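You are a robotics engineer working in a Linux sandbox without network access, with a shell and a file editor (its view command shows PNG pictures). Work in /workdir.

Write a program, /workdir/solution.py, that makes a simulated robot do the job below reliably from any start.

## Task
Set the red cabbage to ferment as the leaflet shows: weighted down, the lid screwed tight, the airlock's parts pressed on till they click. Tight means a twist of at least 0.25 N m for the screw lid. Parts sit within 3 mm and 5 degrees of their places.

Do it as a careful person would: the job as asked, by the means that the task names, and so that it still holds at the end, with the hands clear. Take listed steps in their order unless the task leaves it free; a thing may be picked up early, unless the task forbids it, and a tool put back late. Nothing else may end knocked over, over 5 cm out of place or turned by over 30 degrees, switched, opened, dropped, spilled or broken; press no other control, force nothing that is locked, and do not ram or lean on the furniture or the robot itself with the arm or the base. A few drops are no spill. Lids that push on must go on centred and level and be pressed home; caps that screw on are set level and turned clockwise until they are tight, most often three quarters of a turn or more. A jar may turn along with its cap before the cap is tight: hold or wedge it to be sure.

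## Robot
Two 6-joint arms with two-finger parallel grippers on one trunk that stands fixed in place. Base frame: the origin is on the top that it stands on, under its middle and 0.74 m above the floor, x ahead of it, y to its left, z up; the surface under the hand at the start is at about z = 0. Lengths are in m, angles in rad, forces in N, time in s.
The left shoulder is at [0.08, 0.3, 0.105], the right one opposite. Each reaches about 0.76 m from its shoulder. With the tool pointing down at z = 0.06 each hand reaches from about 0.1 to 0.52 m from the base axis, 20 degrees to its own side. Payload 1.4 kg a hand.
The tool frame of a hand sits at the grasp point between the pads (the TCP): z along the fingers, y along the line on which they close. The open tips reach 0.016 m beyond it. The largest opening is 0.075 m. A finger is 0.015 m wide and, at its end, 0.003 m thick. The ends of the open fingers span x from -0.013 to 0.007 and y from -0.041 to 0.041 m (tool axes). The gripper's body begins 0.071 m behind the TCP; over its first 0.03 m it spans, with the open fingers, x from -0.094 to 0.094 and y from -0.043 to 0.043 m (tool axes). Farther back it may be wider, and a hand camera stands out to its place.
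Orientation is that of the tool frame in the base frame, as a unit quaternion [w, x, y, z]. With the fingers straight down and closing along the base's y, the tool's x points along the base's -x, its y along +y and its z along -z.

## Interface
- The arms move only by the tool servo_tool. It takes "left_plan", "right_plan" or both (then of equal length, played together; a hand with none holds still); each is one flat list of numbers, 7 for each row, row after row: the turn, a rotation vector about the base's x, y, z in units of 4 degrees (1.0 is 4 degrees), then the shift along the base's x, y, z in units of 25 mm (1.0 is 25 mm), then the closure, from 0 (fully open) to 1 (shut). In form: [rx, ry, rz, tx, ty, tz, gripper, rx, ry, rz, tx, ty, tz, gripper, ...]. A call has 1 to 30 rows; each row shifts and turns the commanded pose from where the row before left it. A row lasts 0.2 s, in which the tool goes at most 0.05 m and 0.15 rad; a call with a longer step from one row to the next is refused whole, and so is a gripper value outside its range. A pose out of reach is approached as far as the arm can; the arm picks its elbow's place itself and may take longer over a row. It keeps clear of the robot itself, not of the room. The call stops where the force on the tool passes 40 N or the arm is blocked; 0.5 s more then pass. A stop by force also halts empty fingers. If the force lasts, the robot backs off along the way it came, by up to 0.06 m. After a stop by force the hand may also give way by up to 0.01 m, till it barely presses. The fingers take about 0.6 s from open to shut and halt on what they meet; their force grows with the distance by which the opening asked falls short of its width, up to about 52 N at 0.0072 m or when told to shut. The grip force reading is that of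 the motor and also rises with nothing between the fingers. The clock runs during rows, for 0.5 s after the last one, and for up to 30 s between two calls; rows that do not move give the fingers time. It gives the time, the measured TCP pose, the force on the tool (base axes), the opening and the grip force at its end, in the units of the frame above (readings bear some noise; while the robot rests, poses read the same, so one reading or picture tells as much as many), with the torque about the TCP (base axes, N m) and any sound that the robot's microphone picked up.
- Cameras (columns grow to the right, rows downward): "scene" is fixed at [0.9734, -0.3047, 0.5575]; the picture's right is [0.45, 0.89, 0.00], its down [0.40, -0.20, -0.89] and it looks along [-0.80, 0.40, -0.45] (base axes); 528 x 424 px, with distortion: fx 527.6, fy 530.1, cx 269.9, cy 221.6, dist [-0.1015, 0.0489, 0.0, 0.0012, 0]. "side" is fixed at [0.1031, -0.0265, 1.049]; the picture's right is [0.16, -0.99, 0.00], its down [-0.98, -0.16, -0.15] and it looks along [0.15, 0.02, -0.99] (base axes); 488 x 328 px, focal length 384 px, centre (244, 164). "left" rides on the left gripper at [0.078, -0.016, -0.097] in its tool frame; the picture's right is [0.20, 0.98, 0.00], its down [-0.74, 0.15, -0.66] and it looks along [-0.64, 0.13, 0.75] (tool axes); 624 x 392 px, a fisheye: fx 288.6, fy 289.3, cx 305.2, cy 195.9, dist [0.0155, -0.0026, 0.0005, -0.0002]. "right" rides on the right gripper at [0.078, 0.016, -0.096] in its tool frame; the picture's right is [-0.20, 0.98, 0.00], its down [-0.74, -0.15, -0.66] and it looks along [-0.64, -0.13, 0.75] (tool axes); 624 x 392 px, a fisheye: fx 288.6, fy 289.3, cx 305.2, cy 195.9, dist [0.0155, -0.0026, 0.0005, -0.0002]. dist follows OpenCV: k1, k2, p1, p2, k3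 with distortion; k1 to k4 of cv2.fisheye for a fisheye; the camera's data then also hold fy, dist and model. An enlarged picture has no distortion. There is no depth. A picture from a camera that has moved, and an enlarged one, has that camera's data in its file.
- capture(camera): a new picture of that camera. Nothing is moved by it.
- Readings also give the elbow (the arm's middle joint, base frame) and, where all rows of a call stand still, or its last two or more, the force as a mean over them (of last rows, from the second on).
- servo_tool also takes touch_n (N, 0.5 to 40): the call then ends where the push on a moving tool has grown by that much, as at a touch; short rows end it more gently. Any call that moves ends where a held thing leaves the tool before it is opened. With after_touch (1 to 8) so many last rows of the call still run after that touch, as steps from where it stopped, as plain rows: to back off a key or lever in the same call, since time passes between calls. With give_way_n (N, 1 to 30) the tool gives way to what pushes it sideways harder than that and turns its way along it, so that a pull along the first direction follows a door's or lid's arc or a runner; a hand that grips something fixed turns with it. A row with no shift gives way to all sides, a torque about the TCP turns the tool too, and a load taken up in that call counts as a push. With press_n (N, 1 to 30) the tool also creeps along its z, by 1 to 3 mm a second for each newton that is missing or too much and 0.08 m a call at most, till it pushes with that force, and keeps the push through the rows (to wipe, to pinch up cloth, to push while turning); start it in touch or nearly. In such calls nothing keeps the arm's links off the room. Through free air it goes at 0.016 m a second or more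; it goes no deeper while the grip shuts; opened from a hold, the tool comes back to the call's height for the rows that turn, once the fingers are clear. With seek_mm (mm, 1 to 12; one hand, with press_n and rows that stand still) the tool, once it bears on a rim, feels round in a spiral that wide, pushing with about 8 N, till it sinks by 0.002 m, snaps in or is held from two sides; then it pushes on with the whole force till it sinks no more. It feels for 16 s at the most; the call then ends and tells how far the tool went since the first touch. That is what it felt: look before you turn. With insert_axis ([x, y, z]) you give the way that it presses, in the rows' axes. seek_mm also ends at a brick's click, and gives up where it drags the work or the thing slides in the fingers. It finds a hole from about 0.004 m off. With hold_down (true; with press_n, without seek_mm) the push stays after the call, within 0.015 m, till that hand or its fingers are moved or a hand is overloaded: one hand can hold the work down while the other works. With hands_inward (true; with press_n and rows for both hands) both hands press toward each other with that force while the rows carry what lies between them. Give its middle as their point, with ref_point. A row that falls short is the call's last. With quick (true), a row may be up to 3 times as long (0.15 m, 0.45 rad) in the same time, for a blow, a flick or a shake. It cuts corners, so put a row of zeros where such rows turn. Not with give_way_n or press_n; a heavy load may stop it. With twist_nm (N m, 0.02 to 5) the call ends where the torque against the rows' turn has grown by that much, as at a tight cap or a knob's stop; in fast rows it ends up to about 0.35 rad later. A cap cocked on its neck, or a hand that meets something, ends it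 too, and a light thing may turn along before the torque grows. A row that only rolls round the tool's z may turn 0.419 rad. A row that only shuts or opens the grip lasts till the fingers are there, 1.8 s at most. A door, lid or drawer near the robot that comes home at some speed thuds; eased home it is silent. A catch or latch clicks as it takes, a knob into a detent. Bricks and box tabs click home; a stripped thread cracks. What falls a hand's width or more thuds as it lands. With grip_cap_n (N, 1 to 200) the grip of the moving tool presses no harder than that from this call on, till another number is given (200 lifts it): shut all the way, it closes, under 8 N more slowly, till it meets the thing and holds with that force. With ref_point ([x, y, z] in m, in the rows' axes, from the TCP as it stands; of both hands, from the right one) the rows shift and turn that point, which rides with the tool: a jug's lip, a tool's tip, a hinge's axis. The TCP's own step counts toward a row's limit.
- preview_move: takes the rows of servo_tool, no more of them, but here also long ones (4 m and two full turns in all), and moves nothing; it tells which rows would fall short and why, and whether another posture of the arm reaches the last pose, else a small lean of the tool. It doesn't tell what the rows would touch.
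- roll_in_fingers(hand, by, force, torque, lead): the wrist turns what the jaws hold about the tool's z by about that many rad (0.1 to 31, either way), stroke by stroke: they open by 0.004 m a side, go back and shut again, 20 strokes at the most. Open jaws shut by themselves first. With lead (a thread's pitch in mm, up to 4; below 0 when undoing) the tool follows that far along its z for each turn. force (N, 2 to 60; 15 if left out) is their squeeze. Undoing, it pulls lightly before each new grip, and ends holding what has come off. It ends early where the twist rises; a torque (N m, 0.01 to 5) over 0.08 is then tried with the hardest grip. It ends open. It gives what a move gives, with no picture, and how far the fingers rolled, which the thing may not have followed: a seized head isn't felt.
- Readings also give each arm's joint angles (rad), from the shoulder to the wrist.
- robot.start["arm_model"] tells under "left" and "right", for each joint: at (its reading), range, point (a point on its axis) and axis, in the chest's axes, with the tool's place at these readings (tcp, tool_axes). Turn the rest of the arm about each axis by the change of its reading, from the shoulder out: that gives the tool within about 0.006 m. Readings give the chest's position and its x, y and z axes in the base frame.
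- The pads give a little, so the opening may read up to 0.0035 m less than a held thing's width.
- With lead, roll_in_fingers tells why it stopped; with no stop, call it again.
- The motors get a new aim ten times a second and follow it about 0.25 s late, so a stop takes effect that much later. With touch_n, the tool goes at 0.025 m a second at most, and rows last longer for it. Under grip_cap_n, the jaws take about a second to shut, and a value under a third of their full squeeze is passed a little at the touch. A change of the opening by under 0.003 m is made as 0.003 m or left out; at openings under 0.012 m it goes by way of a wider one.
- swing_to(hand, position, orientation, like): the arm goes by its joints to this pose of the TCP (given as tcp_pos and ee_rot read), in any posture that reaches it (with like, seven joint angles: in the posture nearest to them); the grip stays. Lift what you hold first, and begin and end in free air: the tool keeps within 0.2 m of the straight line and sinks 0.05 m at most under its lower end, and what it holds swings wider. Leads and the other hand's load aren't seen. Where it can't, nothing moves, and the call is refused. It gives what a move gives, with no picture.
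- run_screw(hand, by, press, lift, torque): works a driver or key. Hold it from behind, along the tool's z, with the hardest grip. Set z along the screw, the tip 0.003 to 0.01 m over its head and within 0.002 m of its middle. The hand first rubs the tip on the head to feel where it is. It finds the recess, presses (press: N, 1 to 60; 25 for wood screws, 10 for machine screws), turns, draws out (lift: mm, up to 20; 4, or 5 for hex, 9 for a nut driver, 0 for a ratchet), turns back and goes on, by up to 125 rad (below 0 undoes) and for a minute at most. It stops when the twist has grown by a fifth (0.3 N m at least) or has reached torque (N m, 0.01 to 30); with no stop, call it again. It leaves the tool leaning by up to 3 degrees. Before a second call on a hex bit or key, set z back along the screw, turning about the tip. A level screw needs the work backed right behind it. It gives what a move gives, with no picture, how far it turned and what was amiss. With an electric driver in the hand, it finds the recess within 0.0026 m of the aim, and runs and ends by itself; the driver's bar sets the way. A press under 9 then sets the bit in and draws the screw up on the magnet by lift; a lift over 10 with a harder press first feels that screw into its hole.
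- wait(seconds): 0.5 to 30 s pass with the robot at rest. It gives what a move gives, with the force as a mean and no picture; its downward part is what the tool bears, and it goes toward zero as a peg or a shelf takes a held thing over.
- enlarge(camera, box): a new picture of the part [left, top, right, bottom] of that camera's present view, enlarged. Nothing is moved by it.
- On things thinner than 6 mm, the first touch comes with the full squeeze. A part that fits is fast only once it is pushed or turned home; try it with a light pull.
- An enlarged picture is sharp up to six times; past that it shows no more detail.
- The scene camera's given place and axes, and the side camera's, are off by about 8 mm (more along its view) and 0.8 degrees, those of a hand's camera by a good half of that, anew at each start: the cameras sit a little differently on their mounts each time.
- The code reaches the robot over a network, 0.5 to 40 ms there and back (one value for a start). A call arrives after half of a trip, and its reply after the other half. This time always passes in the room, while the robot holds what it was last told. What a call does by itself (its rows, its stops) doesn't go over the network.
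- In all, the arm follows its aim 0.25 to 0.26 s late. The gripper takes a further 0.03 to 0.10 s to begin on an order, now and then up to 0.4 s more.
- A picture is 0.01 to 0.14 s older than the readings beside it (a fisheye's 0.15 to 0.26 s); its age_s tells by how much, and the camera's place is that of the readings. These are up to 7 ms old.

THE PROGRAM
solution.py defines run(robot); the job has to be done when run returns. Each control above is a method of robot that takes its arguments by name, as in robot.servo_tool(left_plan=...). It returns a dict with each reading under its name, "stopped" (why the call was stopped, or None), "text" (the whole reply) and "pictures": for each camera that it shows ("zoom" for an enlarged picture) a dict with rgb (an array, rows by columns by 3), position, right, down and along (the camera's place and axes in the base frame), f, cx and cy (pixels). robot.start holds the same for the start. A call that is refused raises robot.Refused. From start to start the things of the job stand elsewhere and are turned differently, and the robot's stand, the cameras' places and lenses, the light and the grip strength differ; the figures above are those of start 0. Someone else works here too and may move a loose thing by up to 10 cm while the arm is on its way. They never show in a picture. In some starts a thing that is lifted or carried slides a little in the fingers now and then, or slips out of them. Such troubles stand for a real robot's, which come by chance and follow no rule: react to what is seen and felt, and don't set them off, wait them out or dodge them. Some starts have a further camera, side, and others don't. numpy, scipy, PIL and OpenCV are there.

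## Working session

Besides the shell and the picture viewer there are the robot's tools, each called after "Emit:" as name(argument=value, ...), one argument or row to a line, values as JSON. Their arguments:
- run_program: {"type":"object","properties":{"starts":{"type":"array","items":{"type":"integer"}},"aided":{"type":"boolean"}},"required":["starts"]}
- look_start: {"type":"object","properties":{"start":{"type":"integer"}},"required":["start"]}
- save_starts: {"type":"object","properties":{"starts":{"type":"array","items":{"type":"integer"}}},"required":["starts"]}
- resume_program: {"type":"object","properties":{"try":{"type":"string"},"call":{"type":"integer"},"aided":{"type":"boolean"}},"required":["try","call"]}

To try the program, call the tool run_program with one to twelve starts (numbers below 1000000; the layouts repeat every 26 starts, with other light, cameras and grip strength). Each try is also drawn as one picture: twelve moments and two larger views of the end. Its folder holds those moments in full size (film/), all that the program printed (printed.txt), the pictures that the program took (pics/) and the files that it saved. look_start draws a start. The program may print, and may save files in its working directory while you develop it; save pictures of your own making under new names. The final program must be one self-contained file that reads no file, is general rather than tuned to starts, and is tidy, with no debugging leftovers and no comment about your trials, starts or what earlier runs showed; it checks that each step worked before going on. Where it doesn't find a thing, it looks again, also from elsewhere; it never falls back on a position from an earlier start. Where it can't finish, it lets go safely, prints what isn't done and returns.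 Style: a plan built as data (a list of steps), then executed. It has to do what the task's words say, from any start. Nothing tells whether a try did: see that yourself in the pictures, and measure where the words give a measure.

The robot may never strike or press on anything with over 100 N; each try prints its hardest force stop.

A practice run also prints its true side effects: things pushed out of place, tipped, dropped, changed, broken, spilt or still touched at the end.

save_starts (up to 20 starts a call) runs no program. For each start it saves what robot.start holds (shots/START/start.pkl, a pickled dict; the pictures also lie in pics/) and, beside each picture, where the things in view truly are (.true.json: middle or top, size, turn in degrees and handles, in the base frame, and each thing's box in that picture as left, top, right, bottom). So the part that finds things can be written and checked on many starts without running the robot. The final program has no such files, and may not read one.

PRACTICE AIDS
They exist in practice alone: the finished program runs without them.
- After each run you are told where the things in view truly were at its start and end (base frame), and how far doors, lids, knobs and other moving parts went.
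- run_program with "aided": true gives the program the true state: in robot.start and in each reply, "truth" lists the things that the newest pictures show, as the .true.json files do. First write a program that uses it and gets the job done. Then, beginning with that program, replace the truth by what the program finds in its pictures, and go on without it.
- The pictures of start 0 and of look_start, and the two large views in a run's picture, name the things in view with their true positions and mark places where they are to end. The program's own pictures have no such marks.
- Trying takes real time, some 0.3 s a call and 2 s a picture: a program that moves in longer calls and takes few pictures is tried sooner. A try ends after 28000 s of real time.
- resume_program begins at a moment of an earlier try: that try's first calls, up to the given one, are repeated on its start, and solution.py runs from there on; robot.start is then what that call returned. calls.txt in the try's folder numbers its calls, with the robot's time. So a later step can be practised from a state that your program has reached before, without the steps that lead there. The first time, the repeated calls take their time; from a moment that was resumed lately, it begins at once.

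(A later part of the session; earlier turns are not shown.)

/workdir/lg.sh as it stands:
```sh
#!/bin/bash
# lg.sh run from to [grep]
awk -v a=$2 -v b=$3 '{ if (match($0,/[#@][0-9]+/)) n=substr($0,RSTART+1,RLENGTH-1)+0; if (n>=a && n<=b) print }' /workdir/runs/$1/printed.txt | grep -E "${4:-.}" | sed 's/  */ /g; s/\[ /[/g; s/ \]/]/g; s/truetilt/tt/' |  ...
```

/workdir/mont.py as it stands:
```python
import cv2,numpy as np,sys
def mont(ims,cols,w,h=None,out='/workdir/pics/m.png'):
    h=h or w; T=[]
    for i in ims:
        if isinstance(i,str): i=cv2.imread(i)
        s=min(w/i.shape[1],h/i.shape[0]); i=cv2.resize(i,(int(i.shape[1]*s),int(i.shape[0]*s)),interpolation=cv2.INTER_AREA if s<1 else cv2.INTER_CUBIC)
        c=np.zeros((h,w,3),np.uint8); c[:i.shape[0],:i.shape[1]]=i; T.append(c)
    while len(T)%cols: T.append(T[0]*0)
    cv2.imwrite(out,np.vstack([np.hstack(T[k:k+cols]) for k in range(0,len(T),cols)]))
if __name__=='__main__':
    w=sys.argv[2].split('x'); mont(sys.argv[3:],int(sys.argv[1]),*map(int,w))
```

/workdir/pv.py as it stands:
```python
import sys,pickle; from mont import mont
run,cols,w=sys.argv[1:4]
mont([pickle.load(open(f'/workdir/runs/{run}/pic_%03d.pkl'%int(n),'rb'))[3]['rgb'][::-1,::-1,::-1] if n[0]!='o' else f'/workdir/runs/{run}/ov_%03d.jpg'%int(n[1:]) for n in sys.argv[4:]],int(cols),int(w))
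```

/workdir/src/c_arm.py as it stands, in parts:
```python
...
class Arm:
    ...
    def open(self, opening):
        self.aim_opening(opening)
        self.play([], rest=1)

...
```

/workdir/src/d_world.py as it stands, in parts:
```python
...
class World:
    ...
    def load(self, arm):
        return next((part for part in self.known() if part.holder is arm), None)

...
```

```bash
cd /workdir && W=230 ./lg.sh 014_start7 138 182
```

```text
 @138 r lid ok s0.55 x2 tw[0.2 0.2 -0.3][0.6 -0.2 -0.1] at[312.6 55.1 183.7] lean[-0.1 0.1] err[4.5 1.1 -2.4] tt 1 yaw 2.0
 @138 r jar ok s0.45 x6 tw[-2. 0.2 -1.][0.2 0. 0.1] at[310.7 57.5 12.3] lean[0. 0.] err[2.7 4.5 0.3] tt 0 yaw -88.0
 #139 t168/329 r n2 d[-0.8 2. -6.7] r[-0. 0.1 -0.2] -> [308.8 51.8 226.3] w37.0/41 F[1.7 -0.2 -2.7] T[-0.07, 0.01, 0.01] 
 #140 t168/330 r n1 d[0.5 0.9 0.5] r[0.1 -0.1 0.] -> [308.7 52.1 226.3] w37.0/41 F[-1. -0.9 -2.8] T[-0.11, 0.0, 0.01] 
 #141 t169/333 r n1 d[0.6 0.6 0.5] r[0.1 -0.1 -0.] -> [309.6 52.8 227.6] w37.0/40 F[-2.1 -3.5 -4.4] T[-0.08, 0.01, -0.02] 
== screw after #141 lid cpu 23
 #142 t171/338 r n5 d[0. 0.1 -13.8] r[0. 0. -0.] -> [309.2 55.1 220.4] w37.0/40 F[4.1 1.2 10.6] T[-0.36, 0.34, 0.14] 
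 @143 l jar ok s0.61 x7 tw[-0.4 1.6 -1.1][-0.7 -0.1 -0.1] at[309.8 58.2 12.3] lean[0. 0.] err[1.8 5.2 0.3] tt 0 yaw -88.0
 @143 l lid ok s0.75 x3 tw[-1. 1.3 3.7][-1.1 -1.1 -2.6] at[312.9 58.4 171.5] lean[0. 1.5] err[4.9 2. -2.6] tt 2 yaw 3.0
 #144 t172/346 r n2 d[-5.6 -13.3 -12.8] r[-4.4 2. -0.8] -> [309.3 53. 213.] w37.0/40 F[-1.6 -2. 3.4] T[0.26, -0.03, -0.03] 
 #145 t175/356 r n12 d[-5.9 6.1 -0.] r[-2. -2.8 -73.4] -> [306.1 54.9 211.3] w37.0/41 F[-1.8 -8.4 0.3] T[0.53, -0.2, 0.1] {'twist_nm': 0.45} 
 #146 t176/359 r n2 d[10.4 9.1 12.5] r[3.2 -3.5 -0.7] -> [306.3 54.5 212.8] w37.0/40 F[-1.4 -5.8 -6.3] T[0.29, 0.1, 0.11] 
 @147 l jar ok s0.56 x9 tw[0.8 1.1 -2.2][-0.7 -0.1 -0.1] at[308.6 59.9 12.3] lean[0. 0.] err[1.6 4.9 0.3] tt 0 yaw -88.0
 @147 l lid ok s0.73 x3 tw[3. -2.6 1.6][-0.3 0.7 2.2] at[312.1 57. 161.] lean[1.1 -0.6] err[5.5 1.7 -3.1] tt 0 yaw -71.0
 #148 t178/367 r n1 d[0. 0. 0.] r[0. 0. 0.] -> [306.6 54. 212.4] w54.0/0 F[0.2 -0.6 0.6] T[-0.04, -0.04, 0.01] 
 #149 t181/370 r n12 d[4.4 4.3 1.5] r[-0.5 -1.2 75.] -> [317.8 64.6 219.9] w54.0/0 F[-6.3 -4.6 -4.6] T[0.02, -0.08, -0.07] 
 #150 t182/371 r n4 d[-10.5 -11.4 -9.1] r[-1.9 0.7 1.5] -> [306.2 53.5 207.8] w54.0/0 F[5.2 5.9 3.3] T[0.04, -0.02, -0.06] 
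 #151 t183/372 r n2 d[1. -0.4 2.5] r[0.3 -0.3 -1.2] -> [305.8 53.1 209.8] w54.0/0 F[4.7 4.3 2.9] T[0.02, -0.04, 0.04] 
 #152 t184/373 r n1 d[1.6 0. 0.5] r[0.1 -0.1 -0.2] -> [306.7 52.4 210.4] w54.0/0 F[-1.9 -1.9 -2.4] T[0.03, -0.03, 0.03] 
 #153 t185/374 r n1 d[0.7 0.7 -0.1] r[0. -0. -0.] -> [307.1 52.5 211.] w54.0/0 F[2.6 2.9 2.5] T[0.0, 0.01, 0.08] 
 #154 t186/379 r n2 d[0. 0. 0.] r[0. 0. 0.] -> [309.8 52.5 211.2] w36.3/40 F[6.7 6.4 4.6] T[-0.28, 0.28, 0.02] {'grip_cap_n': 45} 
 #155 t187/382 r n2 d[-5.4 -12.8 -12.1] r[-4.3 1.9 -0.7] -> [310. 51.6 209.4] w36.3/41 F[-3.6 -2. 0.2] T[0.16, -0.14, -0.04] 
 #156 t190/393 r n12 d[-11.9 7.6 1.1] r[-2.1 -2.9 -73.5] -> [303.9 53.8 210.2] w36.2/40 F[2.8 -6.3 0.] T[0.16, 0.08, 0.09] {'twist_nm': 0.45} 
 #157 t191/396 r n2 d[10. 8.9 11.7] r[3.1 -3.3 -0.7] -> [304.4 53.8 211.8] w36.2/40 F[1.7 -3.8 -3.1] T[0.08, -0.03, 0.03] 
 @158 l jar ok s0.55 x3 tw[-2.2 -0.4 0.5][-0.1 -0.1 -0.2] at[307.9 58.6 12.3] lean[0. 0.] err[1.9 4.6 0.3] tt 0 yaw -90.0
 @158 l lid ok s0.75 x2 tw[-3.2 -1.1 -1.][1.8 0. -0.1] at[310.9 55.6 160.5] lean[0.7 -0.6] err[6.2 1.4 -3.6] tt 0 yaw -147.0
 #159 t193/402 r n1 d[0. 0. 0.] r[0. 0. 0.] -> [304.8 53.6 211.5] w54.1/0 F[2.2 0.1 -0.7] T[0.01, 0.03, 0.01] 
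 #160 t196/405 r n12 d[6.5 1.3 1.3] r[-0.5 -1. 74.9] -> [308.6 57.8 215.7] w54.1/0 F[-5.8 -4.5 -4.4] T[0.0, -0.05, -0.08] 
 #161 t197/406 r n3 d[-1.7 -5.4 -5.7] r[-0.5 0.3 1.3] -> [306. 52. 209.6] w54.1/0 F[-5.6 -4.1 -4.] T[0.0, -0.03, -0.1] 
 #162 t198/407 r n1 d[1. 0.5 0.3] r[0.1 -0.1 -0.1] -> [306. 51.5 208.5] w54.1/0 F[-3.7 -2. -2.6] T[-0.01, 0.04, -0.06] 
 #163 t198/408 r n1 d[1. 1.1 1.4] r[0.2 -0.2 -0.] -> [306.1 51.5 208.8] w54.1/0 F[-2.5 -1.3 -2.5] T[-0.03, -0.01, -0.06] 
 #164 t199/409 r n1 d[0.9 1. 1.1] r[0.2 -0.2 -0.] -> [308.2 52.8 211.8] w54.1/0 F[-1.7 1.3 1.] T[-0.01, -0.01, -0.09] 
 #165 t200/410 r n1 d[-1.2 -0.3 -1.8] r[-0.3 0.2 0.1] -> [307. 52.4 209.4] w54.1/0 F[-3.9 -3.7 -4.1] T[-0.05, 0.0, -0.09] 
 #166 t201/414 r n2 d[0. 0. 0.] r[0. 0. 0.] -> [308.2 53.2 209.9] w37.0/41 F[5.2 5. 7.] T[-0.27, 0.19, -0.02] {'grip_cap_n': 45} 
 #167 t202/418 r n2 d[-5. -12.6 -11.8] r[-4.2 1.8 -0.7] -> [307.7 53. 208.3] w37.0/40 F[2.4 3.1 12.9] T[-0.18, 0.28, 0.01] 
 #168 t205/431 r n12 d[-10. 7.5 0.7] r[-2.2 -2.9 -73.5] -> [305.8 54. 208.8] w37.0/42 F[0.7 -5.8 2.6] T[0.26, -0.05, 0.1] {'twist_nm': 0.45} 
 #169 t206/435 r n2 d[10. 9.2 11.8] r[3.2 -3.3 -0.7] -> [306.6 53.9 210.3] w37.0/41 F[0.8 -6.4 -7.6] T[0.02, -0.12, -0.01] 
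 @170 l jar ok s0.51 x5 tw[-0.6 1.5 -1.4][-0.5 -0.1 0.1] at[307.1 59.2 12.3] lean[0. 0.] err[1.1 5.2 0.3] tt 0 yaw -90.0
 @170 l lid ok s0.74 x1 tw[-1.2 -1.9 -2.][2.6 0. -0.5] at[311.1 55.8 158.9] lean[1.1 -0.8] err[5.6 1.5 -4.2] tt 0 yaw 138.0
 #171 t208/442 r n1 d[0. 0. 0.] r[0. 0. 0.] -> [307.1 53.5 210.4] w54.1/0 F[0.7 -0.5 -0.2] T[0.0, -0.01, 0.02] 
 #172 t211/445 r n12 d[4.4 4.1 0.9] r[-0.5 -0.8 75.] -> [309.1 64.3 213.] w54.1/0 F[-5.3 -4.6 -4.5] T[0.0, -0.02, -0.09] 
 #173 t212/448 r n3 d[-3.1 -11.6 -3.7] r[-0.1 -0. -0.] -> [300.8 49. 204.5] w54.1/0 F[5.1 6.1 4.] T[-0.08, 0.05, -0.06] 
 #174 t213/450 r n3 d[5. 3.7 4.2] r[1.3 -1.2 -1.2] -> [304.7 52.3 208.4] w54.1/0 F[-0.7 -1.1 -3.2] T[-0.07, 0.05, 0.05] 
 #175 t214/451 r n1 d[1.4 0.4 0.3] r[0.1 -0.1 -0.1] -> [306.1 53.3 209.6] w54.1/0 F[3. 4.8 3.9] T[-0.03, 0.07, 0.05] 
 #176 t216/456 r n2 d[0. 0. 0.] r[0. 0. 0.] -> [308.5 54.1 209.8] w36.2/41 F[-3.2 -2.9 -0.8] T[0.1, 0.01, 0.02] {'grip_cap_n': 45} 
 #177 t216/460 r n2 d[-5.7 -13.2 -12.5] r[-4.4 2. -0.7] -> [308.9 53.3 208.2] w36.2/40 F[-3.1 -3.5 0.4] T[0.2, -0.05, -0.02] 
 #178 t219/471 r n12 d[-8.2 8.4 2.] r[-2.2 -3.3 -73.4] -> [304.4 55.4 209.1] w36.2/41 F[-0.6 -8.8 -0.1] T[0.53, -0.12, 0.11] {'twist_nm': 0.45} 
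 #179 t220/476 r n2 d[10.2 8.7 11.9] r[3. -3.4 -0.7] -> [305.7 54.4 210.6] w36.2/41 F[-1.5 -9.3 -9.5] T[0.35, -0.2, -0.05] 
 @180 l jar ok s0.55 x13 tw[-2.7 -2.4 0.9][0.7 -0.1 -0.6] at[307.3 58. 12.3] lean[0. 0.] err[4.3 5. 0.3] tt 0 yaw -94.0
 @180 l lid ok s0.75 x1 tw[-0.9 0.3 -2.2][1.1 0.2 0.6] at[308.9 55.7 159.8] lean[0.6 -0.4] err[6.1 1.5 -2.3] tt 0 yaw 62.0
 #181 t223/485 r n1 d[0. 0. 0.] r[0. 0. 0.] -> [306.5 53.7 210.2] w54.1/0 F[0.9 0. 0.8] T[0.01, 0.0, -0.03] 
 #182 t226/488 r n12 d[3.5 1.5 1.4] r[-0.4 -0.7 75.] -> [311.7 61.2 215.8] w54.1/0 F[-5.8 -4.1 -4.1] T[0.06, -0.03, -0.09] 
```

```bash
cd /workdir && for s in 7 18 3; do echo "-- $s"; W=300 ./lg.sh 014_start$s 120 236 "twist_nm|@.* l (lid|jar)" | sed 's/tw\[.*\] at/at/; s/d\[.*-> //' | awk '/twist_nm/{f=1} f' | sed "s/{'twist_nm': 0.45}//; s/lean\[0. 0.\]//"; done; python3 - <<'EOF'
import pickle
d=pickle.load(open('/workdir/runs/014_start7/pic_180.pkl','rb'))
for t in d[4]:
    if 'lid' in t['name'] or 'jar' in t['name']: print(t)
EOF
python3 pv.py 014_start7 3 520 o138 o143 o180
```

```text
-- 7
 #145 t175/356 r n12 [306.1 54.9 211.3] w37.0/41 F[-1.8 -8.4 0.3] T[0.53, -0.2, 0.1]  
 @147 l jar ok s0.56 x9 at[308.6 59.9 12.3]  err[1.6 4.9 0.3] tt 0 yaw -88.0
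 @147 l lid ok s0.73 x3 at[312.1 57. 161.] lean[1.1 -0.6] err[5.5 1.7 -3.1] tt 0 yaw -71.0
 #156 t190/393 r n12 [303.9 53.8 210.2] w36.2/40 F[2.8 -6.3 0.] T[0.16, 0.08, 0.09]  
 @158 l jar ok s0.55 x3 at[307.9 58.6 12.3]  err[1.9 4.6 0.3] tt 0 yaw -90.0
 @158 l lid ok s0.75 x2 at[310.9 55.6 160.5] lean[0.7 -0.6] err[6.2 1.4 -3.6] tt 0 yaw -147.0
 #168 t205/431 r n12 [305.8 54. 208.8] w37.0/42 F[0.7 -5.8 2.6] T[0.26, -0.05, 0.1]  
 @170 l jar ok s0.51 x5 at[307.1 59.2 12.3]  err[1.1 5.2 0.3] tt 0 yaw -90.0
 @170 l lid ok s0.74 x1 at[311.1 55.8 158.9] lean[1.1 -0.8] err[5.6 1.5 -4.2] tt 0 yaw 138.0
 #178 t219/471 r n12 [304.4 55.4 209.1] w36.2/41 F[-0.6 -8.8 -0.1] T[0.53, -0.12, 0.11]  
 @180 l jar ok s0.55 x13 at[307.3 58. 12.3]  err[4.3 5. 0.3] tt 0 yaw -94.0
 @180 l lid ok s0.75 x1 at[308.9 55.7 159.8] lean[0.6 -0.4] err[6.1 1.5 -2.3] tt 0 yaw 62.0
 #191 t236/515 r n12 [303.8 53.5 206.7] w37.0/41 F[0.1 -6.6 4.7] T[0.14, 0.18, 0.11]  
 @193 l jar ok s0.52 x10 at[305.5 58.5 12.3]  err[2.5 5.5 0.3] tt 0 yaw -94.0
 @193 l lid ok s0.76 x1 at[308.8 55.3 157.7] lean[0.9 -0.8] err[6.2 2. -3.4] tt 0 yaw -12.0
 #200 t250/567 r n12 [299.8 53.9 206.3] w36.2/41 F[-0.3 -7.5 -1.2] T[0.56, -0.12, 0.11]  
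 @202 l jar ok s0.51 x19 at[301.9 58.5 12.3]  err[3.9 6.5 -0.7] tt 1 yaw -99.0
 @202 l lid ok s0.71 x1 at[305.2 55.2 156.8] lean[0.8 -0.4] err[7.5 2.1 -4.3] tt 1 yaw -88.0
 #212 t266/618 r n12 [299.2 53.5 205.7] w37.0/41 F[2.2 -7.4 4.2] T[0.43, 0.21, 0.15]  
 @214 l jar ok s0.53 x3 at[300.7 58.3 12.4]  err[2.7 6.3 0.4] tt 0 yaw -99.0
 @214 l lid ok s0.71 x1 at[304.5 54.7 155.3] lean[0.8 -0.7] err[7.8 2.4 -4.8] tt 0 yaw -164.0
 @224 l jar ok s0.59 x1 at[300.6 58.2 12.4]  err[2.6 7.2 0.4] tt 0 yaw -100.0
 @224 l lid ok s0.71 x17 at[303.1 55.7 156.6] lean[1. -0.9] err[5.5 4.4 -2.5] tt 0 yaw -165.0
-- 18
 #132 t161/337 r n12 [355.8 65.7 220.1] w37.0/41 F[-2.1 -8.5 -2.4] T[0.52, 0.07, 0.11]  
 @134 l jar MISS s0.52 x25 at[363. 69.2 13.]  err[0. 14.2 -0.] tt 1 yaw -96.0
 @134 l jar ok s0.52 x12 at[363.1 65.2 10.5]  err[0.1 10.2 -2.5] tt 1 yaw -96.0
 @134 l lid ok s0.68 x2 at[362.2 66.3 163.6] lean[0. 0.1] err[-0.8 10.3 -1.5] tt 1 yaw -79.0
 #142 t174/370 r n12 [353.6 63.2 217.5] w36.4/40 F[0.1 -6.6 0.1] T[0.14, 0.28, 0.13]  
 @144 l jar ok s0.53 x2 at[363.4 65.8 10.8]  err[0.4 11.8 -1.2] tt 0 yaw -96.0
 @144 l lid ok s0.71 x3 at[362.9 65.3 162.6] lean[0. -0.4] err[0.9 11.1 -1.5] tt 0 yaw -153.0
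 #155 t190/406 r n12 [357.2 63.5 220.3] w37.0/41 F[1.4 -4.4 5.3] T[0.27, 0.26, 0.17]  
 @157 l jar ok s0.53 x1 at[363.6 65.9 11.1]  err[0.6 12.9 -0.9] tt 0 yaw -96.0
 @157 l lid ok s0.67 x1 at[363.8 64.8 161.4] lean[0. -0.4] err[0.8 11.7 -1.7] tt 0 yaw 131.0
 #168 t206/449 r n12 [355.1 63.6 218.3] w36.1/39 F[0.2 -6.1 1.5] T[0.25, 0.1, 0.1]  
 @170 l jar ok s0.53 x15 at[361.5 66.7 11.5]  err[-1.5 13.7 -0.5] tt 0 yaw -96.0
 @170 l lid ok s0.69 x1 at[363.8 65. 159.2] lean[0.3 -0.5] err[0.9 11.8 -2.9] tt 0 yaw 57.0
 #177 t219/488 r n12 [352.5 64.8 216.1] w37.0/40 F[-1.7 -8.2 0.3] T[0.56, -0.04, 0.13]  
 @179 l jar ok s0.51 x7 at[360. 66.7 11.4]  err[-0. 13.7 -1.6] tt 1 yaw -100.0
 @179 l lid ok s0.71 x0 at[361.3 65.4 159.] lean[-0. 0.] err[1.3 11.4 -3.1] tt 1 yaw -19.0
 #186 t231/536 r n12 [351.4 62.5 215.7] w36.1/41 F[0.7 -7.7 0.7] T[0.25, 0.27, 0.11]  
 @188 l jar ok s0.54 x3 at[358.8 65.9 11.4]  err[-0.2 14.9 -0.6] tt 0 yaw -101.0
 @188 l lid ok s0.72 x1 at[360.2 64.3 158.] lean[0. -0.4] err[2.3 12.2 -3.1] tt 0 yaw -93.0
 #196 t245/584 r n12 [352.4 64.4 216.6] w37.0/41 F[0.1 -7.2 0.9] T[0.53, 0.01, 0.14]  
 @198 l jar MISS s0.49 x27 at[358.9 66. 11.5]  err[0.9 14. -1.5] tt 1 yaw -102.0
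 @198 l jar MISS s0.48 x22 at[358.9 66. 11.5]  err[0.9 14. -1.5] tt 1 yaw -102.0
 @198 l lid ok s0.68 x0 at[359.5 64.7 157.5] lean[0.1 0.] err[1.6 11.8 -2.6] tt 1 yaw -170.0
 @206 l jar ok s0.55 x1 at[358.5 65.2 11.5]  err[-0.5 14.2 -0.5] tt 0 yaw -102.0
 @206 l lid ok s0.64 x4 at[358.9 64. 157.8] lean[0.4 -0.6] err[0. 12.8 -1.3] tt 0 yaw -169.0
 @219 l lid ok s0.60 x0 at[358.5 61.6 158.5] lean[0.4 -0.1] err[-0.3 10.6 -0.6] tt 0 yaw -169.0
 @223 l lid ok s0.57 x3 at[359.1 61.8 158.7] lean[0.4 0.] err[0.3 10.8 -0.4] tt 0 yaw -169.0
 @235 l lid ok s0.63 x0 at[358.7 61.4 158.8] lean[0.4 0.1] err[-0.1 10.4 -0.3] tt 0 yaw -169.0
-- 3
 #149 t188/361 r n12 [260.2 46.4 209.5] w37.0/43 F[0.2 -1.7 8.1] T[-0.27, 0.07, 0.12]  
 @151 l jar ok s0.61 x3 at[256.8 50. 12.8]  err[-0.2 2. 0.8] tt 0 yaw -89.0
 @151 l lid ok s0.63 x3 at[259.4 46.8 161.3] lean[0.9 -1.] err[2.8 -1.5 -2.8] tt 0 yaw -100.0
 #162 t204/398 r n12 [259.4 48.9 208.5] w36.3/44 F[2.5 -6.1 4.2] T[0.22, 0.29, 0.1]  
 @164 l jar ok s0.57 x2 at[256.2 50.7 12.9]  err[-0.8 2.7 0.9] tt 0 yaw -89.0
 @164 l lid ok s0.69 x3 at[260.3 46.6 159.9] lean[0.8 -1.] err[3.6 -1.8 -3.2] tt 0 yaw -174.0
 #174 t219/436 r n12 [258.8 49.4 207.9] w37.0/45 F[1.5 -6.5 2.5] T[0.22, 0.21, 0.14]  
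 @176 l jar ok s0.56 x6 at[255.2 50.6 12.8]  err[0.2 3.6 -0.2] tt 1 yaw -91.0
 @176 l lid ok s0.66 x2 at[258.1 47. 159.3] lean[0.6 -0.9] err[4.4 -1.3 -3.9] tt 1 yaw 111.0
 #187 t234/475 r n12 [257.4 49.3 207.3] w36.3/45 F[1.6 -7.5 0.5] T[0.32, 0.09, 0.12]  
 @189 l jar ok s0.54 x2 at[254.3 50.2 12.9]  err[0.3 4.2 -0.1] tt 1 yaw -92.0
 @189 l lid ok s0.66 x1 at[258. 46. 157.8] lean[0.5 -0.6] err[4.2 -1.2 -4.3] tt 1 yaw 35.0
 #198 t248/513 r n12 [256.6 50.9 207.5] w37.0/45 F[0.9 -7.4 2.4] T[0.44, 0.15, 0.09]  
 @200 l jar ok s0.54 x5 at[252.8 50. 12.9]  err[0.8 4. -0.1] tt 1 yaw -95.0
 @200 l lid ok s0.66 x1 at[255.3 47.2 157.6] lean[0.6 -0.3] err[4.5 -1. -4.5] tt 1 yaw -40.0
 #211 t264/562 r n12 [256.7 49.6 207.4] w35.9/44 F[0.4 -7.1 1.8] T[0.42, 0.05, 0.12]  
 @213 l jar ok s0.58 x13 at[253.3 48.1 12.8]  err[3.3 3.1 -0.2] tt 1 yaw -97.0
 @213 l lid ok s0.67 x1 at[254.4 45.7 158.] lean[0.1 -0.2] err[5.4 -0.4 -3.1] tt 1 yaw -115.0
 #223 t278/611 r n12 [255.6 47.4 205.] w36.9/45 F[1.6 -6.9 5.3] T[0.44, 0.29, 0.13]  
 @225 l jar ok s0.56 x4 at[252.1 48.3 12.8]  err[1.1 4.3 -0.2] tt 1 yaw -97.0
 @225 l lid ok s0.67 x1 at[254.3 45.3 156.4] lean[0.6 -0.9] err[4.6 0. -3.7] tt 1 yaw 170.0
 @234 l jar ok s0.61 x1 at[252. 48.1 12.8]  err[1. 5.1 0.8] tt 0 yaw -97.0
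 @234 l lid ok s0.68 x13 at[253.7 45.8 156.9] lean[1. -1.4] err[3.1 2.3 -2.2] tt 0 yaw 170.0
{'name': 'red cabbage jar', 'centre': [0.303, 0.053, 0.092], 'size': [0.104, 0.104, 0.16], 'yaw': -94.0, 'tilt': 0, 'foot_top_z': [0.012, 0.173]}
{'name': 'screw lid', 'centre': [0.303, 0.054, 0.184], 'size': [0.111, 0.111, 0.044], 'yaw': 62.0, 'tilt': 0, 'foot_top_z': [0.162, 0.207]}
```

View /workdir/pics/m.png

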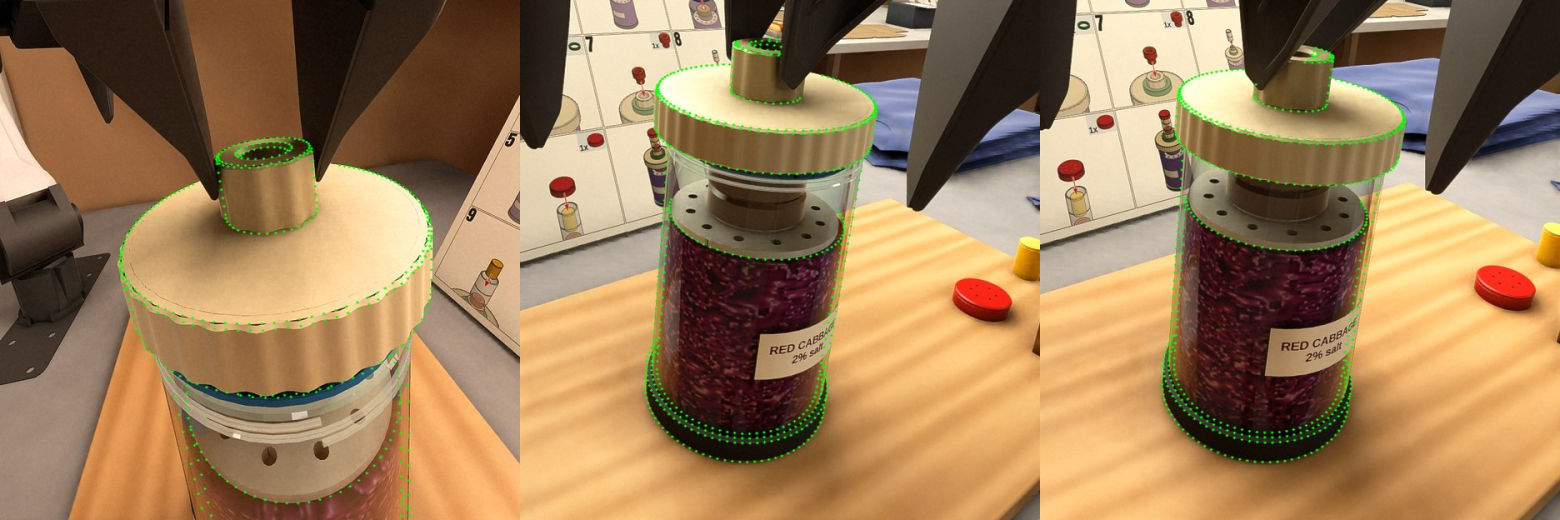

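```bash
cd /workdir && cat dev/common.py dev/s6.py; python3 - <<'EOF'
import cv2, numpy as np, pickle
a=cv2.imread('/workdir/runs/014_start7/ov_180.jpg'); print(a.shape)
d=pickle.load(open('/workdir/runs/014_start7/pic_180.pkl','rb'))[3]['rgb'][::-1,::-1,::-1]
h=a.shape[0]
c=lambda x: cv2.resize(np.ascontiguousarray(x[int(.05*h):int(.45*h), int(.22*h):int(.75*h)]),None,fx=2.2,fy=2.2,interpolation=cv2.INTER_CUBIC)
cv2.imwrite('/workdir/pics/m.png', np.hstack([c(a),c(d)]))
EOF
```

```text
import sys,pickle,time,glob,os; sys.path[:0]=['/workdir','/workdir/dev']
exec(''.join(open(f).read() for f in sorted(glob.glob('/workdir/src/*.py'))+['/workdir/dev/tail.py']))
class Rb:
    Refused=KeyError
def load(run):
    rb=Rb(); rb.start=pickle.load(open(f'/workdir/runs/{run}/first.pkl','rb')); return rb,Job(rb)
def at_pic(run,n,rb,J):
    snap,hand,arms,pic,truth=pickle.load(open(f'/workdir/runs/{run}/pic_%03d.pkl'%n,'rb')); restore(J,snap)
    for a in J.world.arms:
        p,R,a.joints,a.opening=arms[a.name]; a.reading=Pose(p,R)
    return [a for a in J.world.arms if a.name==hand][0],View(pic),pic,truth
def plot(series,w=380,h=380,lim=None):
    im=np.full((h,w,3),255,np.uint8); cv2.line(im,(w//2,0),(w//2,h),(200,)*3); cv2.line(im,(0,h//2),(w,h//2),(200,)*3); cv2.line(im,(0,h),(w,0),(200,)*3)
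    for (x,y),c in series:
        for a,b in zip(x,y): cv2.circle(im,(int(w/2+a/lim*w/2),int(h/2-b/lim*h/2)),2,c,-1)
    return im
exec(open('/workdir/dev/common.py').read())
from mont import mont
run=sys.argv[1]; rb,J=load(run); W=J.world; ims=[]
for arg in sys.argv[2:]:
    n,*names=arg.split(':'); a,v,pic,T=at_pic(run,int(n),rb,J); im=np.ascontiguousarray(pic['rgb'][...,::-1]); W.strain(a) if os.environ.get('STRAIN') else 0
    for nm in names:
        p=W.parts[nm.replace('_',' ')]; t=time.time(); m,rows,d=W.compare(a,v,p); seen=(W.camera(a).inverse()@W.pose(p)).moved(m.twist)
        for u in v.project(v.outline(p.shape,seen,W.screens(a,p),9)[0]): cv2.circle(im,tuple(int(x*8) for x in u),7,(0,255,0),-1,cv2.LINE_AA,3)
        print(n,nm,'s%.2f x%.0f'%(m.support,m.twist@np.linalg.solve(d,m.twist)),m.twist[:3]*1e3,m.twist[3:]/DEG,'sd',np.sqrt(np.diag(d))[:3]*1e3,'%.2fs'%(time.time()-t))
        if m.support>.3: W.absorb(m,rows,d)
    ims.append(im[::-1,::-1])
mont(ims,min(3,len(ims)),624)
(624, 624, 3)
```

View /workdir/pics/m.png

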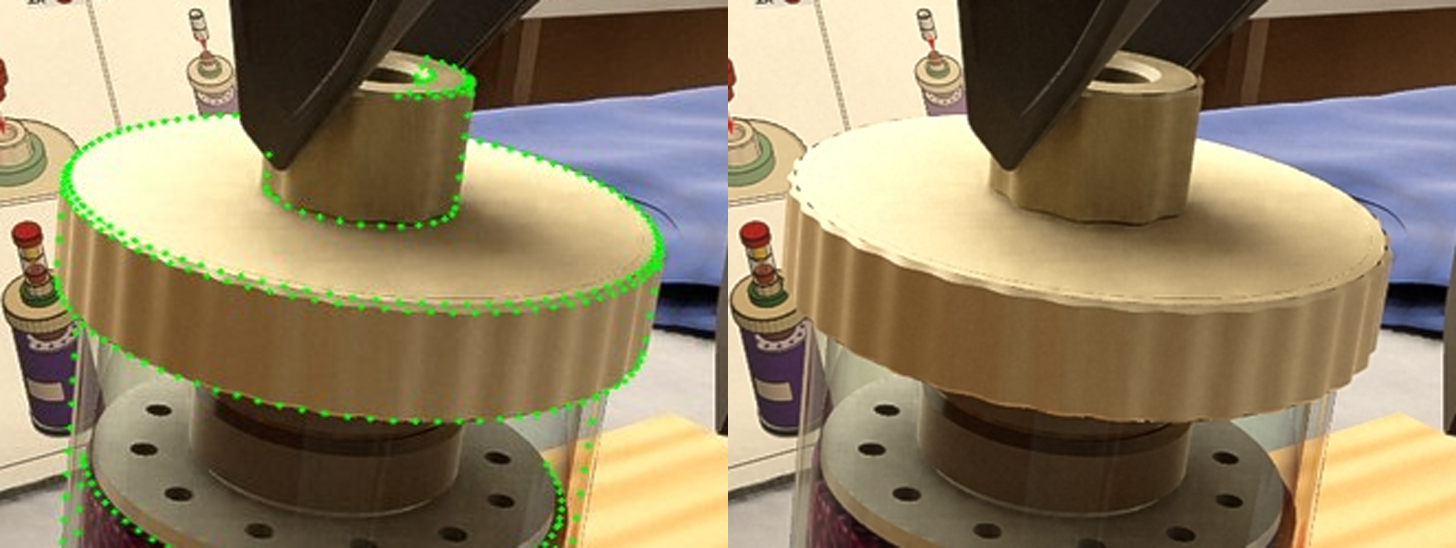

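```bash
cd /workdir && cat dev/m1.py | head -45; du -sh runs; df -h . | tail -1; ls runs/014_start7/pic_*.pkl | wc -l; python3 - <<'EOF'
import pickle
d=pickle.load(open('/workdir/runs/014_start7/first.pkl','rb'))
for t in d['truth']: print({k:v for k,v in t.items() if k not in('box',)})
EOF
```

```text
def run(robot):
    T = {}
    for t in robot.start['truth']: T.setdefault(t['name'], np.array(t['centre']))
    L, R = Arm(robot, 'left'), Arm(robot, 'right')
    rad = np.radians
    WIDE = [140, 0, 480, 240]
    try:
        for A, sg, names in ((L, 1, ['press plate', 'stoneware weight', 'month ring', 'silicone gasket']), (R, -1, ['screw lid', 'airlock cap', 'airlock float', 'rubber bung', 'airlock cup'])):
            for p, az, tilt in (((0.26, .24, .16), 0, 0), ((0.26, .24, .16), -40, 0), ((0.3, .28, .15), -80, 0), ((0.26, .28, .22), -45, 20), ((0.22, .28, .22), -45, 35), ((0.26, .22, .15), 30, 0)):
                A.go(((p[0], p[1] * sg, p[2]), attitude(rad(az * sg), rad(tilt))))
                shot(A, WIDE, 'wide')
            for n in names:
                X = T[n]
                for tilt in (0, 25):
                    az = rad(10 if sg > 0 else 90 if 'cup' in n else 10)
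                    up = 0.035 if sg > 0 else 0.06
                    A.go(([A.cp[0], A.cp[1], .13], A.cR), ([X[0], X[1], .13], attitude(az, rad(tilt))), (X + [0, 0, up], attitude(az, rad(tilt))))
                    shot(A, WIDE, 'wide')
                    shot_at(A, X, 0.065 if n in ('press plate', 'silicone gasket', 'screw lid') else 0.04, n)
            J = T['red cabbage jar']; az = A.az(J)
            A.go(([A.cp[0], A.cp[1], .22], attitude(A.az(A.cp), rad(30))))
            for z, tilt in ((0.22, 25), (0.205, 25), (0.26, 38)):
                A.go(([J[0], J[1], z], attitude(az, rad(tilt))))
                shot(A, [100, 0, 520, 260], 'wide')
                shot_at(A, J + [0, 0, 0.07], 0.07, 'jar')
            for g in (0, 0.5, 1):
                A.grip = g; A.go(rest=5)
                shot(A, [170, 100, 440, 340], 'fingers')
                shot_at(A, A.p + [0, 0, 0.03], 0.08, 'fingers', 'scene')
            A.grip = 0
            if sg < 0:
                for az in (-20, 25, 70, 110, -70):
                    A.go(((0.3, -0.15, 0.2), attitude(A.az(A.cp), rad(20))) if az == -20 else (A.cp, A.cR), ((0.28, -0.2, 0.15), attitude(rad(az), 0)))
                    shot_at(A, A.p + [0, 0, 0.1], 0.17, 'body', 'scene')
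                    shot_at(A, A.p + [0, 0, 0.02], 0.06, 'body', 'scene')
                    shot(A, WIDE, 'wide')
            A.go(((0.28, 0.3 * sg, 0.22), attitude(0, rad(25))))
    finally:
        dump(robot)
1.8G	runs
/dev/vda        252G  3.5G   78G   5% /
90
{'name': 'red cabbage jar', 'centre': [0.308, 0.053, 0.092], 'size': [0.104, 0.104, 0.16], 'yaw': -88.0, 'tilt': 0, 'foot_top_z': [0.012, 0.172]}
{'name': 'press plate', 'centre': [0.378, 0.171, 0.034], 'size': [0.089, 0.089, 0.043], 'yaw': -88.0, 'tilt': 0, 'foot_top_z': [0.012, 0.055]}
{'name': 'stoneware weight', 'centre': [0.391, 0.28, 0.02], 'size': [0.052, 0.052, 0.015], 'yaw': -88.0, 'tilt': 0, 'foot_top_z': [0.012, 0.027]}
{'name': 'stoneware weight', 'centre': [0.306, 0.276, 0.02], 'size': [0.052, 0.052, 0.015], 'yaw': -88.0, 'tilt': 0, 'foot_top_z': [0.012, 0.027]}
{'name': 'silicone gasket', 'centre': [0.228, 0.165, 0.017], 'size': [0.099, 0.099, 0.01], 'yaw': -88.0, 'tilt': 0, 'foot_top_z': [0.012, 0.022]}
{'name': 'month ring', 'centre': [0.214, 0.275, 0.017], 'size': [0.056, 0.056, 0.01], 'yaw': -88.0, 'tilt': 0, 'foot_top_z': [0.012, 0.022]}
{'name': 'airlock float', 'centre': [0.295, -0.247, 0.028], 'size': [0.021, 0.021, 0.031], 'yaw': -88.0, 'tilt': 0, 'foot_top_z': [0.012, 0.043]}
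{'name': 'screw lid', 'centre': [0.388, -0.198, 0.034], 'size': [0.111, 0.111, 0.044], 'yaw': -88.0, 'tilt': 0, 'foot_top_z': [0.012, 0.056]}
{'name': 'rubber bung', 'centre': [0.213, -0.175, 0.039], 'size': [0.026, 0.026, 0.026], 'yaw': -88.0, 'tilt': 0, 'foot_top_z': [0.026, 0.052]}
{'name': 'airlock cup', 'centre': [0.215, -0.232, 0.056], 'size': [0.034, 0.034, 0.073], 'yaw': -88.0, 'tilt': 0, 'foot_top_z': [0.019, 0.092]}
{'name': 'airlock cap', 'centre': [0.287, -0.167, 0.018], 'size': [0.041, 0.041, 0.012], 'yaw': -88.0, 'tilt': 0, 'foot_top_z': [0.012, 0.024]}
{'name': 'airlock block', 'centre': [0.214, -0.205, 0.026], 'size': [0.11, 0.048, 0.028], 'yaw': -88.0, 'tilt': 0, 'foot_top_z': [0.012, 0.04]}
{'name': 'blue t-shirt', 'centre': [0.299, -0.528, 0.044], 'corners': [[0.228, -0.619, 0.003], [0.447, -0.593, 0.007], [0.4, -0.444, 0.002], [0.224, -0.465, 0.061]], 'top_z': 0.144, 'own_corners': [[0.308, -0.622, 0.003], [0.281, -0.518, 0.002], [0.428, -0.609, 0.012], [0.24, -0.597, 0.001]], 'lies_open': 0.12, 'neck': [0.332, -0.418, 0.005]}
{'name': 'beech work board', 'centre': [0.309, 0.021, 0.006], 'size': [0.58, 0.27, 0.012], 'yaw': -88.0, 'tilt': 0, 'foot_top_z': [0.0, 0.012]}
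{'name': 'folded blue t-shirt', 'centre': [0.617, -0.511, 0.009], 'size': [0.286, 0.372, 0.02], 'yaw': -1.0, 'tilt': 0, 'foot_top_z': [-0.004, 0.022]}
{'name': 'folded blue t-shirt', 'centre': [0.622, -0.528, 0.029], 'size': [0.286, 0.372, 0.02], 'yaw': 1.0, 'tilt': 0, 'foot_top_z': [0.02, 0.039]}
```

```bash
cd /workdir && W=200 ./lg.sh 014_start0 62 78 | grep -v "^==" ; echo; W=200 ./lg.sh 014_start3 236 248 | grep -v "^=="; echo; W=200 ./lg.sh 014_start7 253 262 | grep -v "^=="; python3 pv.py 014_start7 3 520 o255 o257 o252
```

```text
 @62 l plate ok s0.83 x1 tw[-0. -0.9 -0.1][0. 0.1 0.2] at[337.1 64. 124.4] lean[0.1 0.5] err[2.1 -2.8 -0.2] tt 0 yaw -111.0
 @62 l weight 1 ok s0.74 x0 tw[0.1 -0.1 0.3][0. 0.1 0.1] at[337.4 64.3 129.4] lean[0.2 0.4] err[2.4 -3.7 -0.3] tt 0 yaw -127.0
 grasp left tilt 15 spin -2
 #63 t80/175 l n21 d[91.6 227.2 -137.1] r[-1.6 2.2 38.5] -> [428.4 289.9 71.] w73.9/0 F[0.4 0.4 2.7] T[0.03, 0.08, -0.06] 
 @64 l weight 2 ok s0.88 x1 tw[1.5 -1.8 0.3][0.1 0. 0.1] at[429.1 288.9 11.9] lean[0. 0.] err[1.1 -0.1 -0.8] tt 0 yaw -90.0
 #65 t82/179 l n5 d[0.3 -1.3 -25.9] r[-0.6 -0.5 -0.4] -> [428.9 288.3 44.6] w73.9/0 F[-1.2 0.5 3.] T[0.05, 0.05, -0.02] 
 @66 l weight 2 ok s0.89 x1 tw[-0.4 -0.4 1.][-0.2 -0. 0.] at[429.3 288.5 11.9] lean[0. 0.] err[1.3 -0.5 -0.8] tt 0 yaw -90.0
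 #67 t84/183 l n4 d[0.5 -0.2 -10.8] r[-0.2 0. -0.2] -> [428.8 288.8 32.7] w73.9/0 F[-4.2 -0.5 0.8] T[0.05, 0.03, 0.04] 
 #68 t85/185 l n2 d[0. 0. 0.] r[0. 0. 0.] -> [429.8 287. 32.1] w51.0/30 F[-4.9 0. -0.3] T[0.07, 0.02, -0.01] {'grip_cap_n': 30} 
 #69 t86/188 l n2 d[0. 0. 15.] r[0. 0. 0.] -> [431.4 287.8 44.4] w52.2/0 F[0.5 -0.4 -2.9] T[0.04, -0.05, 0.02] 
 #70 t88/190 l n22 d[-96.1 -224.8 166.4] r[3.3 -1.3 -38.7] -> [430.2 288.4 64.1] w21.5/0 F[-0.1 -0.8 -2.9] T[0.02, -0.04, 0.02] stopped in row 1 (left hand): the held thing left the tool; the commande
!! SETBACK in offer the hand did not get there
!! SETBACK in carry_out the hand did not get there
the hand did not get there
 #71 t92/194 l n22 d[-94.9 -225.4 146.7] r[3.1 -1.1 -38.7] -> [333.5 63.9 208.7] w0.0/7 F[5. -5.1 4.7] T[0.03, 0.05, 0.06] 
!! SETBACK in offer the weight 2 is not between the fingers
!! SETBACK in carry_out the weight 2 is not between the fingers
the weight 2 is not between the fingers
 #72 t96/198 l n16 d[-112.1 197.2 5.7] r[8. -10. -6.9] -> [221.1 259. 216.] w74.5/0 F[0. -1.7 3.1] T[-0.05, 0.12, 0.04] 
 @73 fingers True [1. 0.4 -6.1]
 @73 l plate ok s0.70 x2 tw[3.5 0.8 0.5][-0.1 0.5 -0.2] at[336.9 64.8 124.5] lean[0. 0.5] err[2. -2. -0.1] tt 0 yaw -111.0
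 @73 l weight 1 ok s0.73 x1 tw[-0.1 -0.2 -0.6][-0.2 0. 0.] at[337.1 65.1 129.6] lean[0.1 0.5] err[2.1 -2.8 -0.1] tt 0 yaw -127.0
 @73 l gasket ok s0.90 x0 tw[-0.2 0.4 0.][0. 0.1 0.1] at[262.4 179.3 12.2] lean[0. 0.] err[1.4 -1.7 -0.] tt 0 yaw -90.0
 @73 l ring ok s0.56 x0 tw[0.1 0.3 -0.6][0.1 -0.1 -0.1] at[252.3 289.5 12.1] lean[0. 0.] err[1.3 -1.5 -0.1] tt 0 yaw -90.0
 @74 l weight 2 ok s0.89 x1 tw[-4.3 -2.6 -7.4][-0. 0.1 0.1] at[432.7 283. 12.] lean[0. 0.] err[2.7 -2. -0.7] tt 0 yaw -91.0
 grasp left tilt 15 spin -3
 #75 t102/206 l n21 d[211.5 23.8 -146.6] r[-10.2 6.1 44.8] -> [432.4 284.1 70.1] w74.5/0 F[-3.4 0.9 -0.6] T[0.05, 0.03, -0.05] 
 @76 l weight 2 ok s0.87 x1 tw[1.3 -1.7 -0.6][0.1 0. 0.1] at[431.3 283.7 12.] lean[0. 0.] err[1.3 -1.3 -0.7] tt 0 yaw -91.0
 #77 t104/211 l n5 d[-1.6 -0. -25.1] r[-0.9 0.1 0.6] -> [432.2 285.4 46.] w74.5/0 F[-1.1 -1. 2.8] T[0.07, 0.03, -0.02] 
 @78 l weight 2 MISS s0.01 x1 tw[-0.1 -0. -0.1][-0.4 -0.1 -0.1] at[431.3 283.7 12.] lean[0. 0.] err[18.3 80.7 -0.7] tt 0 yaw -88.0
 @78 l weight 2 MISS s0.01 x0 tw[-0. 0. -0.1][-0.3 -0. -0.] at[431.3 283.7 12.] lean[0. 0.] err[18.3 80.7 -0.7] tt 0 yaw -88.0
!! SETBACK in take the weight 2 is not where it was
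!! SETBACK in carry_out the weight 2 is not where it was
the weight 2 is not where it was
--------------------------------------------------------------------------------------------------------------------------------------------------------------------------------------------------------

 #236 t296/644 r n16 d[-92.6 -172.3 5.1] r[3.9 -0.8 -37.8] -> [163.9 -124.1 244.8] w75.0/0 F[0.7 0.9 3.3] T[-0.07, 0.02, 0.1] 
 #237 t302/649 l n28 d[26.7 75.3 -184.1] r[0.3 16.2 67.2] -> [167.4 275. 57.3] w74.7/0 F[0.6 0.1 2.] T[0.01, 0.05, 0.0] 
 @238 l ring ok s0.79 x2 tw[0.2 0.1 -0.4][0.3 0.4 0.7] at[172.6 270.8 12.1] lean[0. 0.] err[3.6 -0.2 -0.1] tt 0 yaw -89.0
 #239 t303/652 l n4 d[0.5 -2.1 -17.2] r[0.2 -0.4 -0.4] -> [165.8 272.7 44.6] w74.7/0 F[1.2 1.7 2.8] T[0.0, 0.03, -0.04] ["left hand out of reach, approached as far as the arm can: row 3 (row 3: the ar
 @240 l ring ok s0.76 x2 tw[-0.7 -1.2 0.3][0.1 0.2 0.3] at[172.4 269.8 12.] lean[0. 0.] err[3.4 -1.2 -0.2] tt 0 yaw -89.0
 #241 t304/654 l n4 d[2.4 -0.9 -16.2] r[0.2 -0.3 0.5] -> [166.3 272.5 44.4] w74.7/0 F[1.5 0.4 2.8] T[-0.01, 0.06, -0.03] ["left hand out of reach, approached as far as the arm can: row 1 (row 1: the a
 #242 t305/655 l n4 d[1.6 -0.4 -16.8] r[0.2 -0.2 0.5] -> [166.3 272.5 44.3] w74.7/0 F[1.6 1.6 1.8] T[-0.02, 0.1, -0.05] ["left hand out of reach, approached as far as the arm can: row 1 (row 1: the ar
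 #243 t306/656 l n4 d[1.6 -0.4 -16.7] r[0.2 -0.2 0.5] -> [166.2 272.5 44.3] w74.7/0 F[1.5 1.3 2.] T[-0.03, 0.09, -0.06] ["left hand out of reach, approached as far as the arm can: row 1 (row 1: the ar
 #244 t306/657 l n4 d[1.7 -0.4 -16.7] r[0.2 -0.2 0.5] -> [166.2 272.5 44.3] w74.7/0 F[1. 1.1 1.7] T[-0.06, 0.08, -0.04] ["left hand out of reach, approached as far as the arm can: row 1 (row 1: the ar
 #245 t307/658 l n4 d[1.7 -0.4 -16.7] r[0.2 -0.2 0.5] -> [166.2 272.5 44.2] w74.7/0 F[1.7 1.5 1.9] T[-0.05, 0.05, -0.05] ["left hand out of reach, approached as far as the arm can: row 1 (row 1: the a
 #246 t308/659 l n4 d[1.7 -0.4 -16.6] r[0.2 -0.2 0.5] -> [166.2 272.5 44.2] w74.7/0 F[1.4 0.6 1.4] T[-0.02, 0.09, -0.02] ["left hand out of reach, approached as far as the arm can: row 1 (row 1: the a
 #247 t309/659 l n4 d[1.7 -0.4 -16.6] r[0.2 -0.2 0.5] -> [166.1 272.5 44.2] w74.7/0 F[0.8 1.2 1.9] T[-0.03, 0.06, -0.08] ["left hand out of reach, approached as far as the arm can: row 1 (row 1: the a
 #248 t314/664 l n2 d[0. 0. 0.] r[0. 0. 0.] -> [167. 274. 44.1] w0.0/0 F[-0.8 -0.8 0.] T[0.0, 0.03, 0.06] {'grip_cap_n': 15} 
!! SETBACK in take the ring is not between the fingers
!! SETBACK in carry_out the ring is not between the fingers
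the ring is not between the fingers

 #253 t318/719 l n15 d[-136.8 141.1 9.7] r[-5.3 -5.4 -0.3] -> [165.7 192.7 244.] w74.8/0 F[-0.5 -0.2 2.4] T[-0.06, -0.03, -0.06] 
 #254 t323/724 r n22 d[-1.4 -61.4 -148.9] r[-4.5 2.6 31.6] -> [217.2 -182.9 92.] w47.9/0 F[-0.8 0.9 1.6] T[-0.1, 0.05, -0.07] 
 @255 r bung ok s0.52 x2 tw[1.9 1. 3.7][0.3 0.2 0.5] at[217.4 -175.5 26.] lean[0. 0.] err[4.4 -0.5 0.] tt 0 yaw -88.0
 #256 t325/729 r n5 d[-2. 4.1 -21.8] r[0.3 -0.2 1.4] -> [215.5 -179.6 70.1] w47.9/0 F[0.2 -1.1 2.5] T[-0.07, 0.03, -0.05] 
 @257 r bung MISS s0.07 x1 tw[0.4 0.5 -0.5][-0.8 -0.2 -0.7] at[217.4 -175.5 26.] lean[0. 0.] err[4.4 -0.5 0.] tt 0 yaw -88.0
 @257 r bung MISS s0.07 x1 tw[0.4 0.5 -0.3][-0.8 -0.2 -0.7] at[217.4 -175.5 26.] lean[0. 0.] err[4.4 -0.5 0.] tt 0 yaw -88.0
!! SETBACK in take the bung is not where it was
!! SETBACK in carry_out the bung is not where it was
the bung is not where it was
 #258 t328/735 l n10 d[51.3 69.4 -33.5] r[20.4 3.8 1.7] -> [215.7 261.6 208.4] w74.8/0 F[1.2 -0.6 2.3] T[-0.04, 0.11, 0.01] 
 @259 fingers True [-3. 1.3 6.]
 #260 t333/743 r n20 d[0.9 -80.4 140.8] r[-16.5 -7.8 -51.2] -> [215.3 -258. 210.1] w74.8/0 F[0.9 0.1 3.2] T[-0.01, 0.06, 0.07] 
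 @261 fingers True [-9.7 -1.8 7.8]
 @261 r cup ok s0.67 x1 tw[0.2 0.9 -3.][0.4 0.1 0.] at[220.8 -234.7 19.1] lean[0. 0.] err[5.8 -2.7 -0.4] tt 0 yaw -88.0
 @261 r float ok s0.82 x0 tw[-0.2 -0.8 0.6][0.1 0.1 0.1] at[300.9 -250.3 12.] lean[0. 0.] err[5.9 -3.3 -0.5] tt 0 yaw -88.0
 @261 r cap ok s0.78 x0 tw[-0.3 0.1 0.6][0.3 -0. -0.1] at[292.1 -169.5 12.] lean[0. 0.] err[6.1 -2.5 -0.1] tt 0 yaw -88.0
 @262 r bung ok s0.82 x0 tw[-0.6 0.3 0.8][-0.3 0. 0.1] at[218.4 -177.6 26.] lean[0. 0.] err[5.4 -2.6 -0.] tt 0 yaw -88.0
 grasp right tilt 30 spin 98
```

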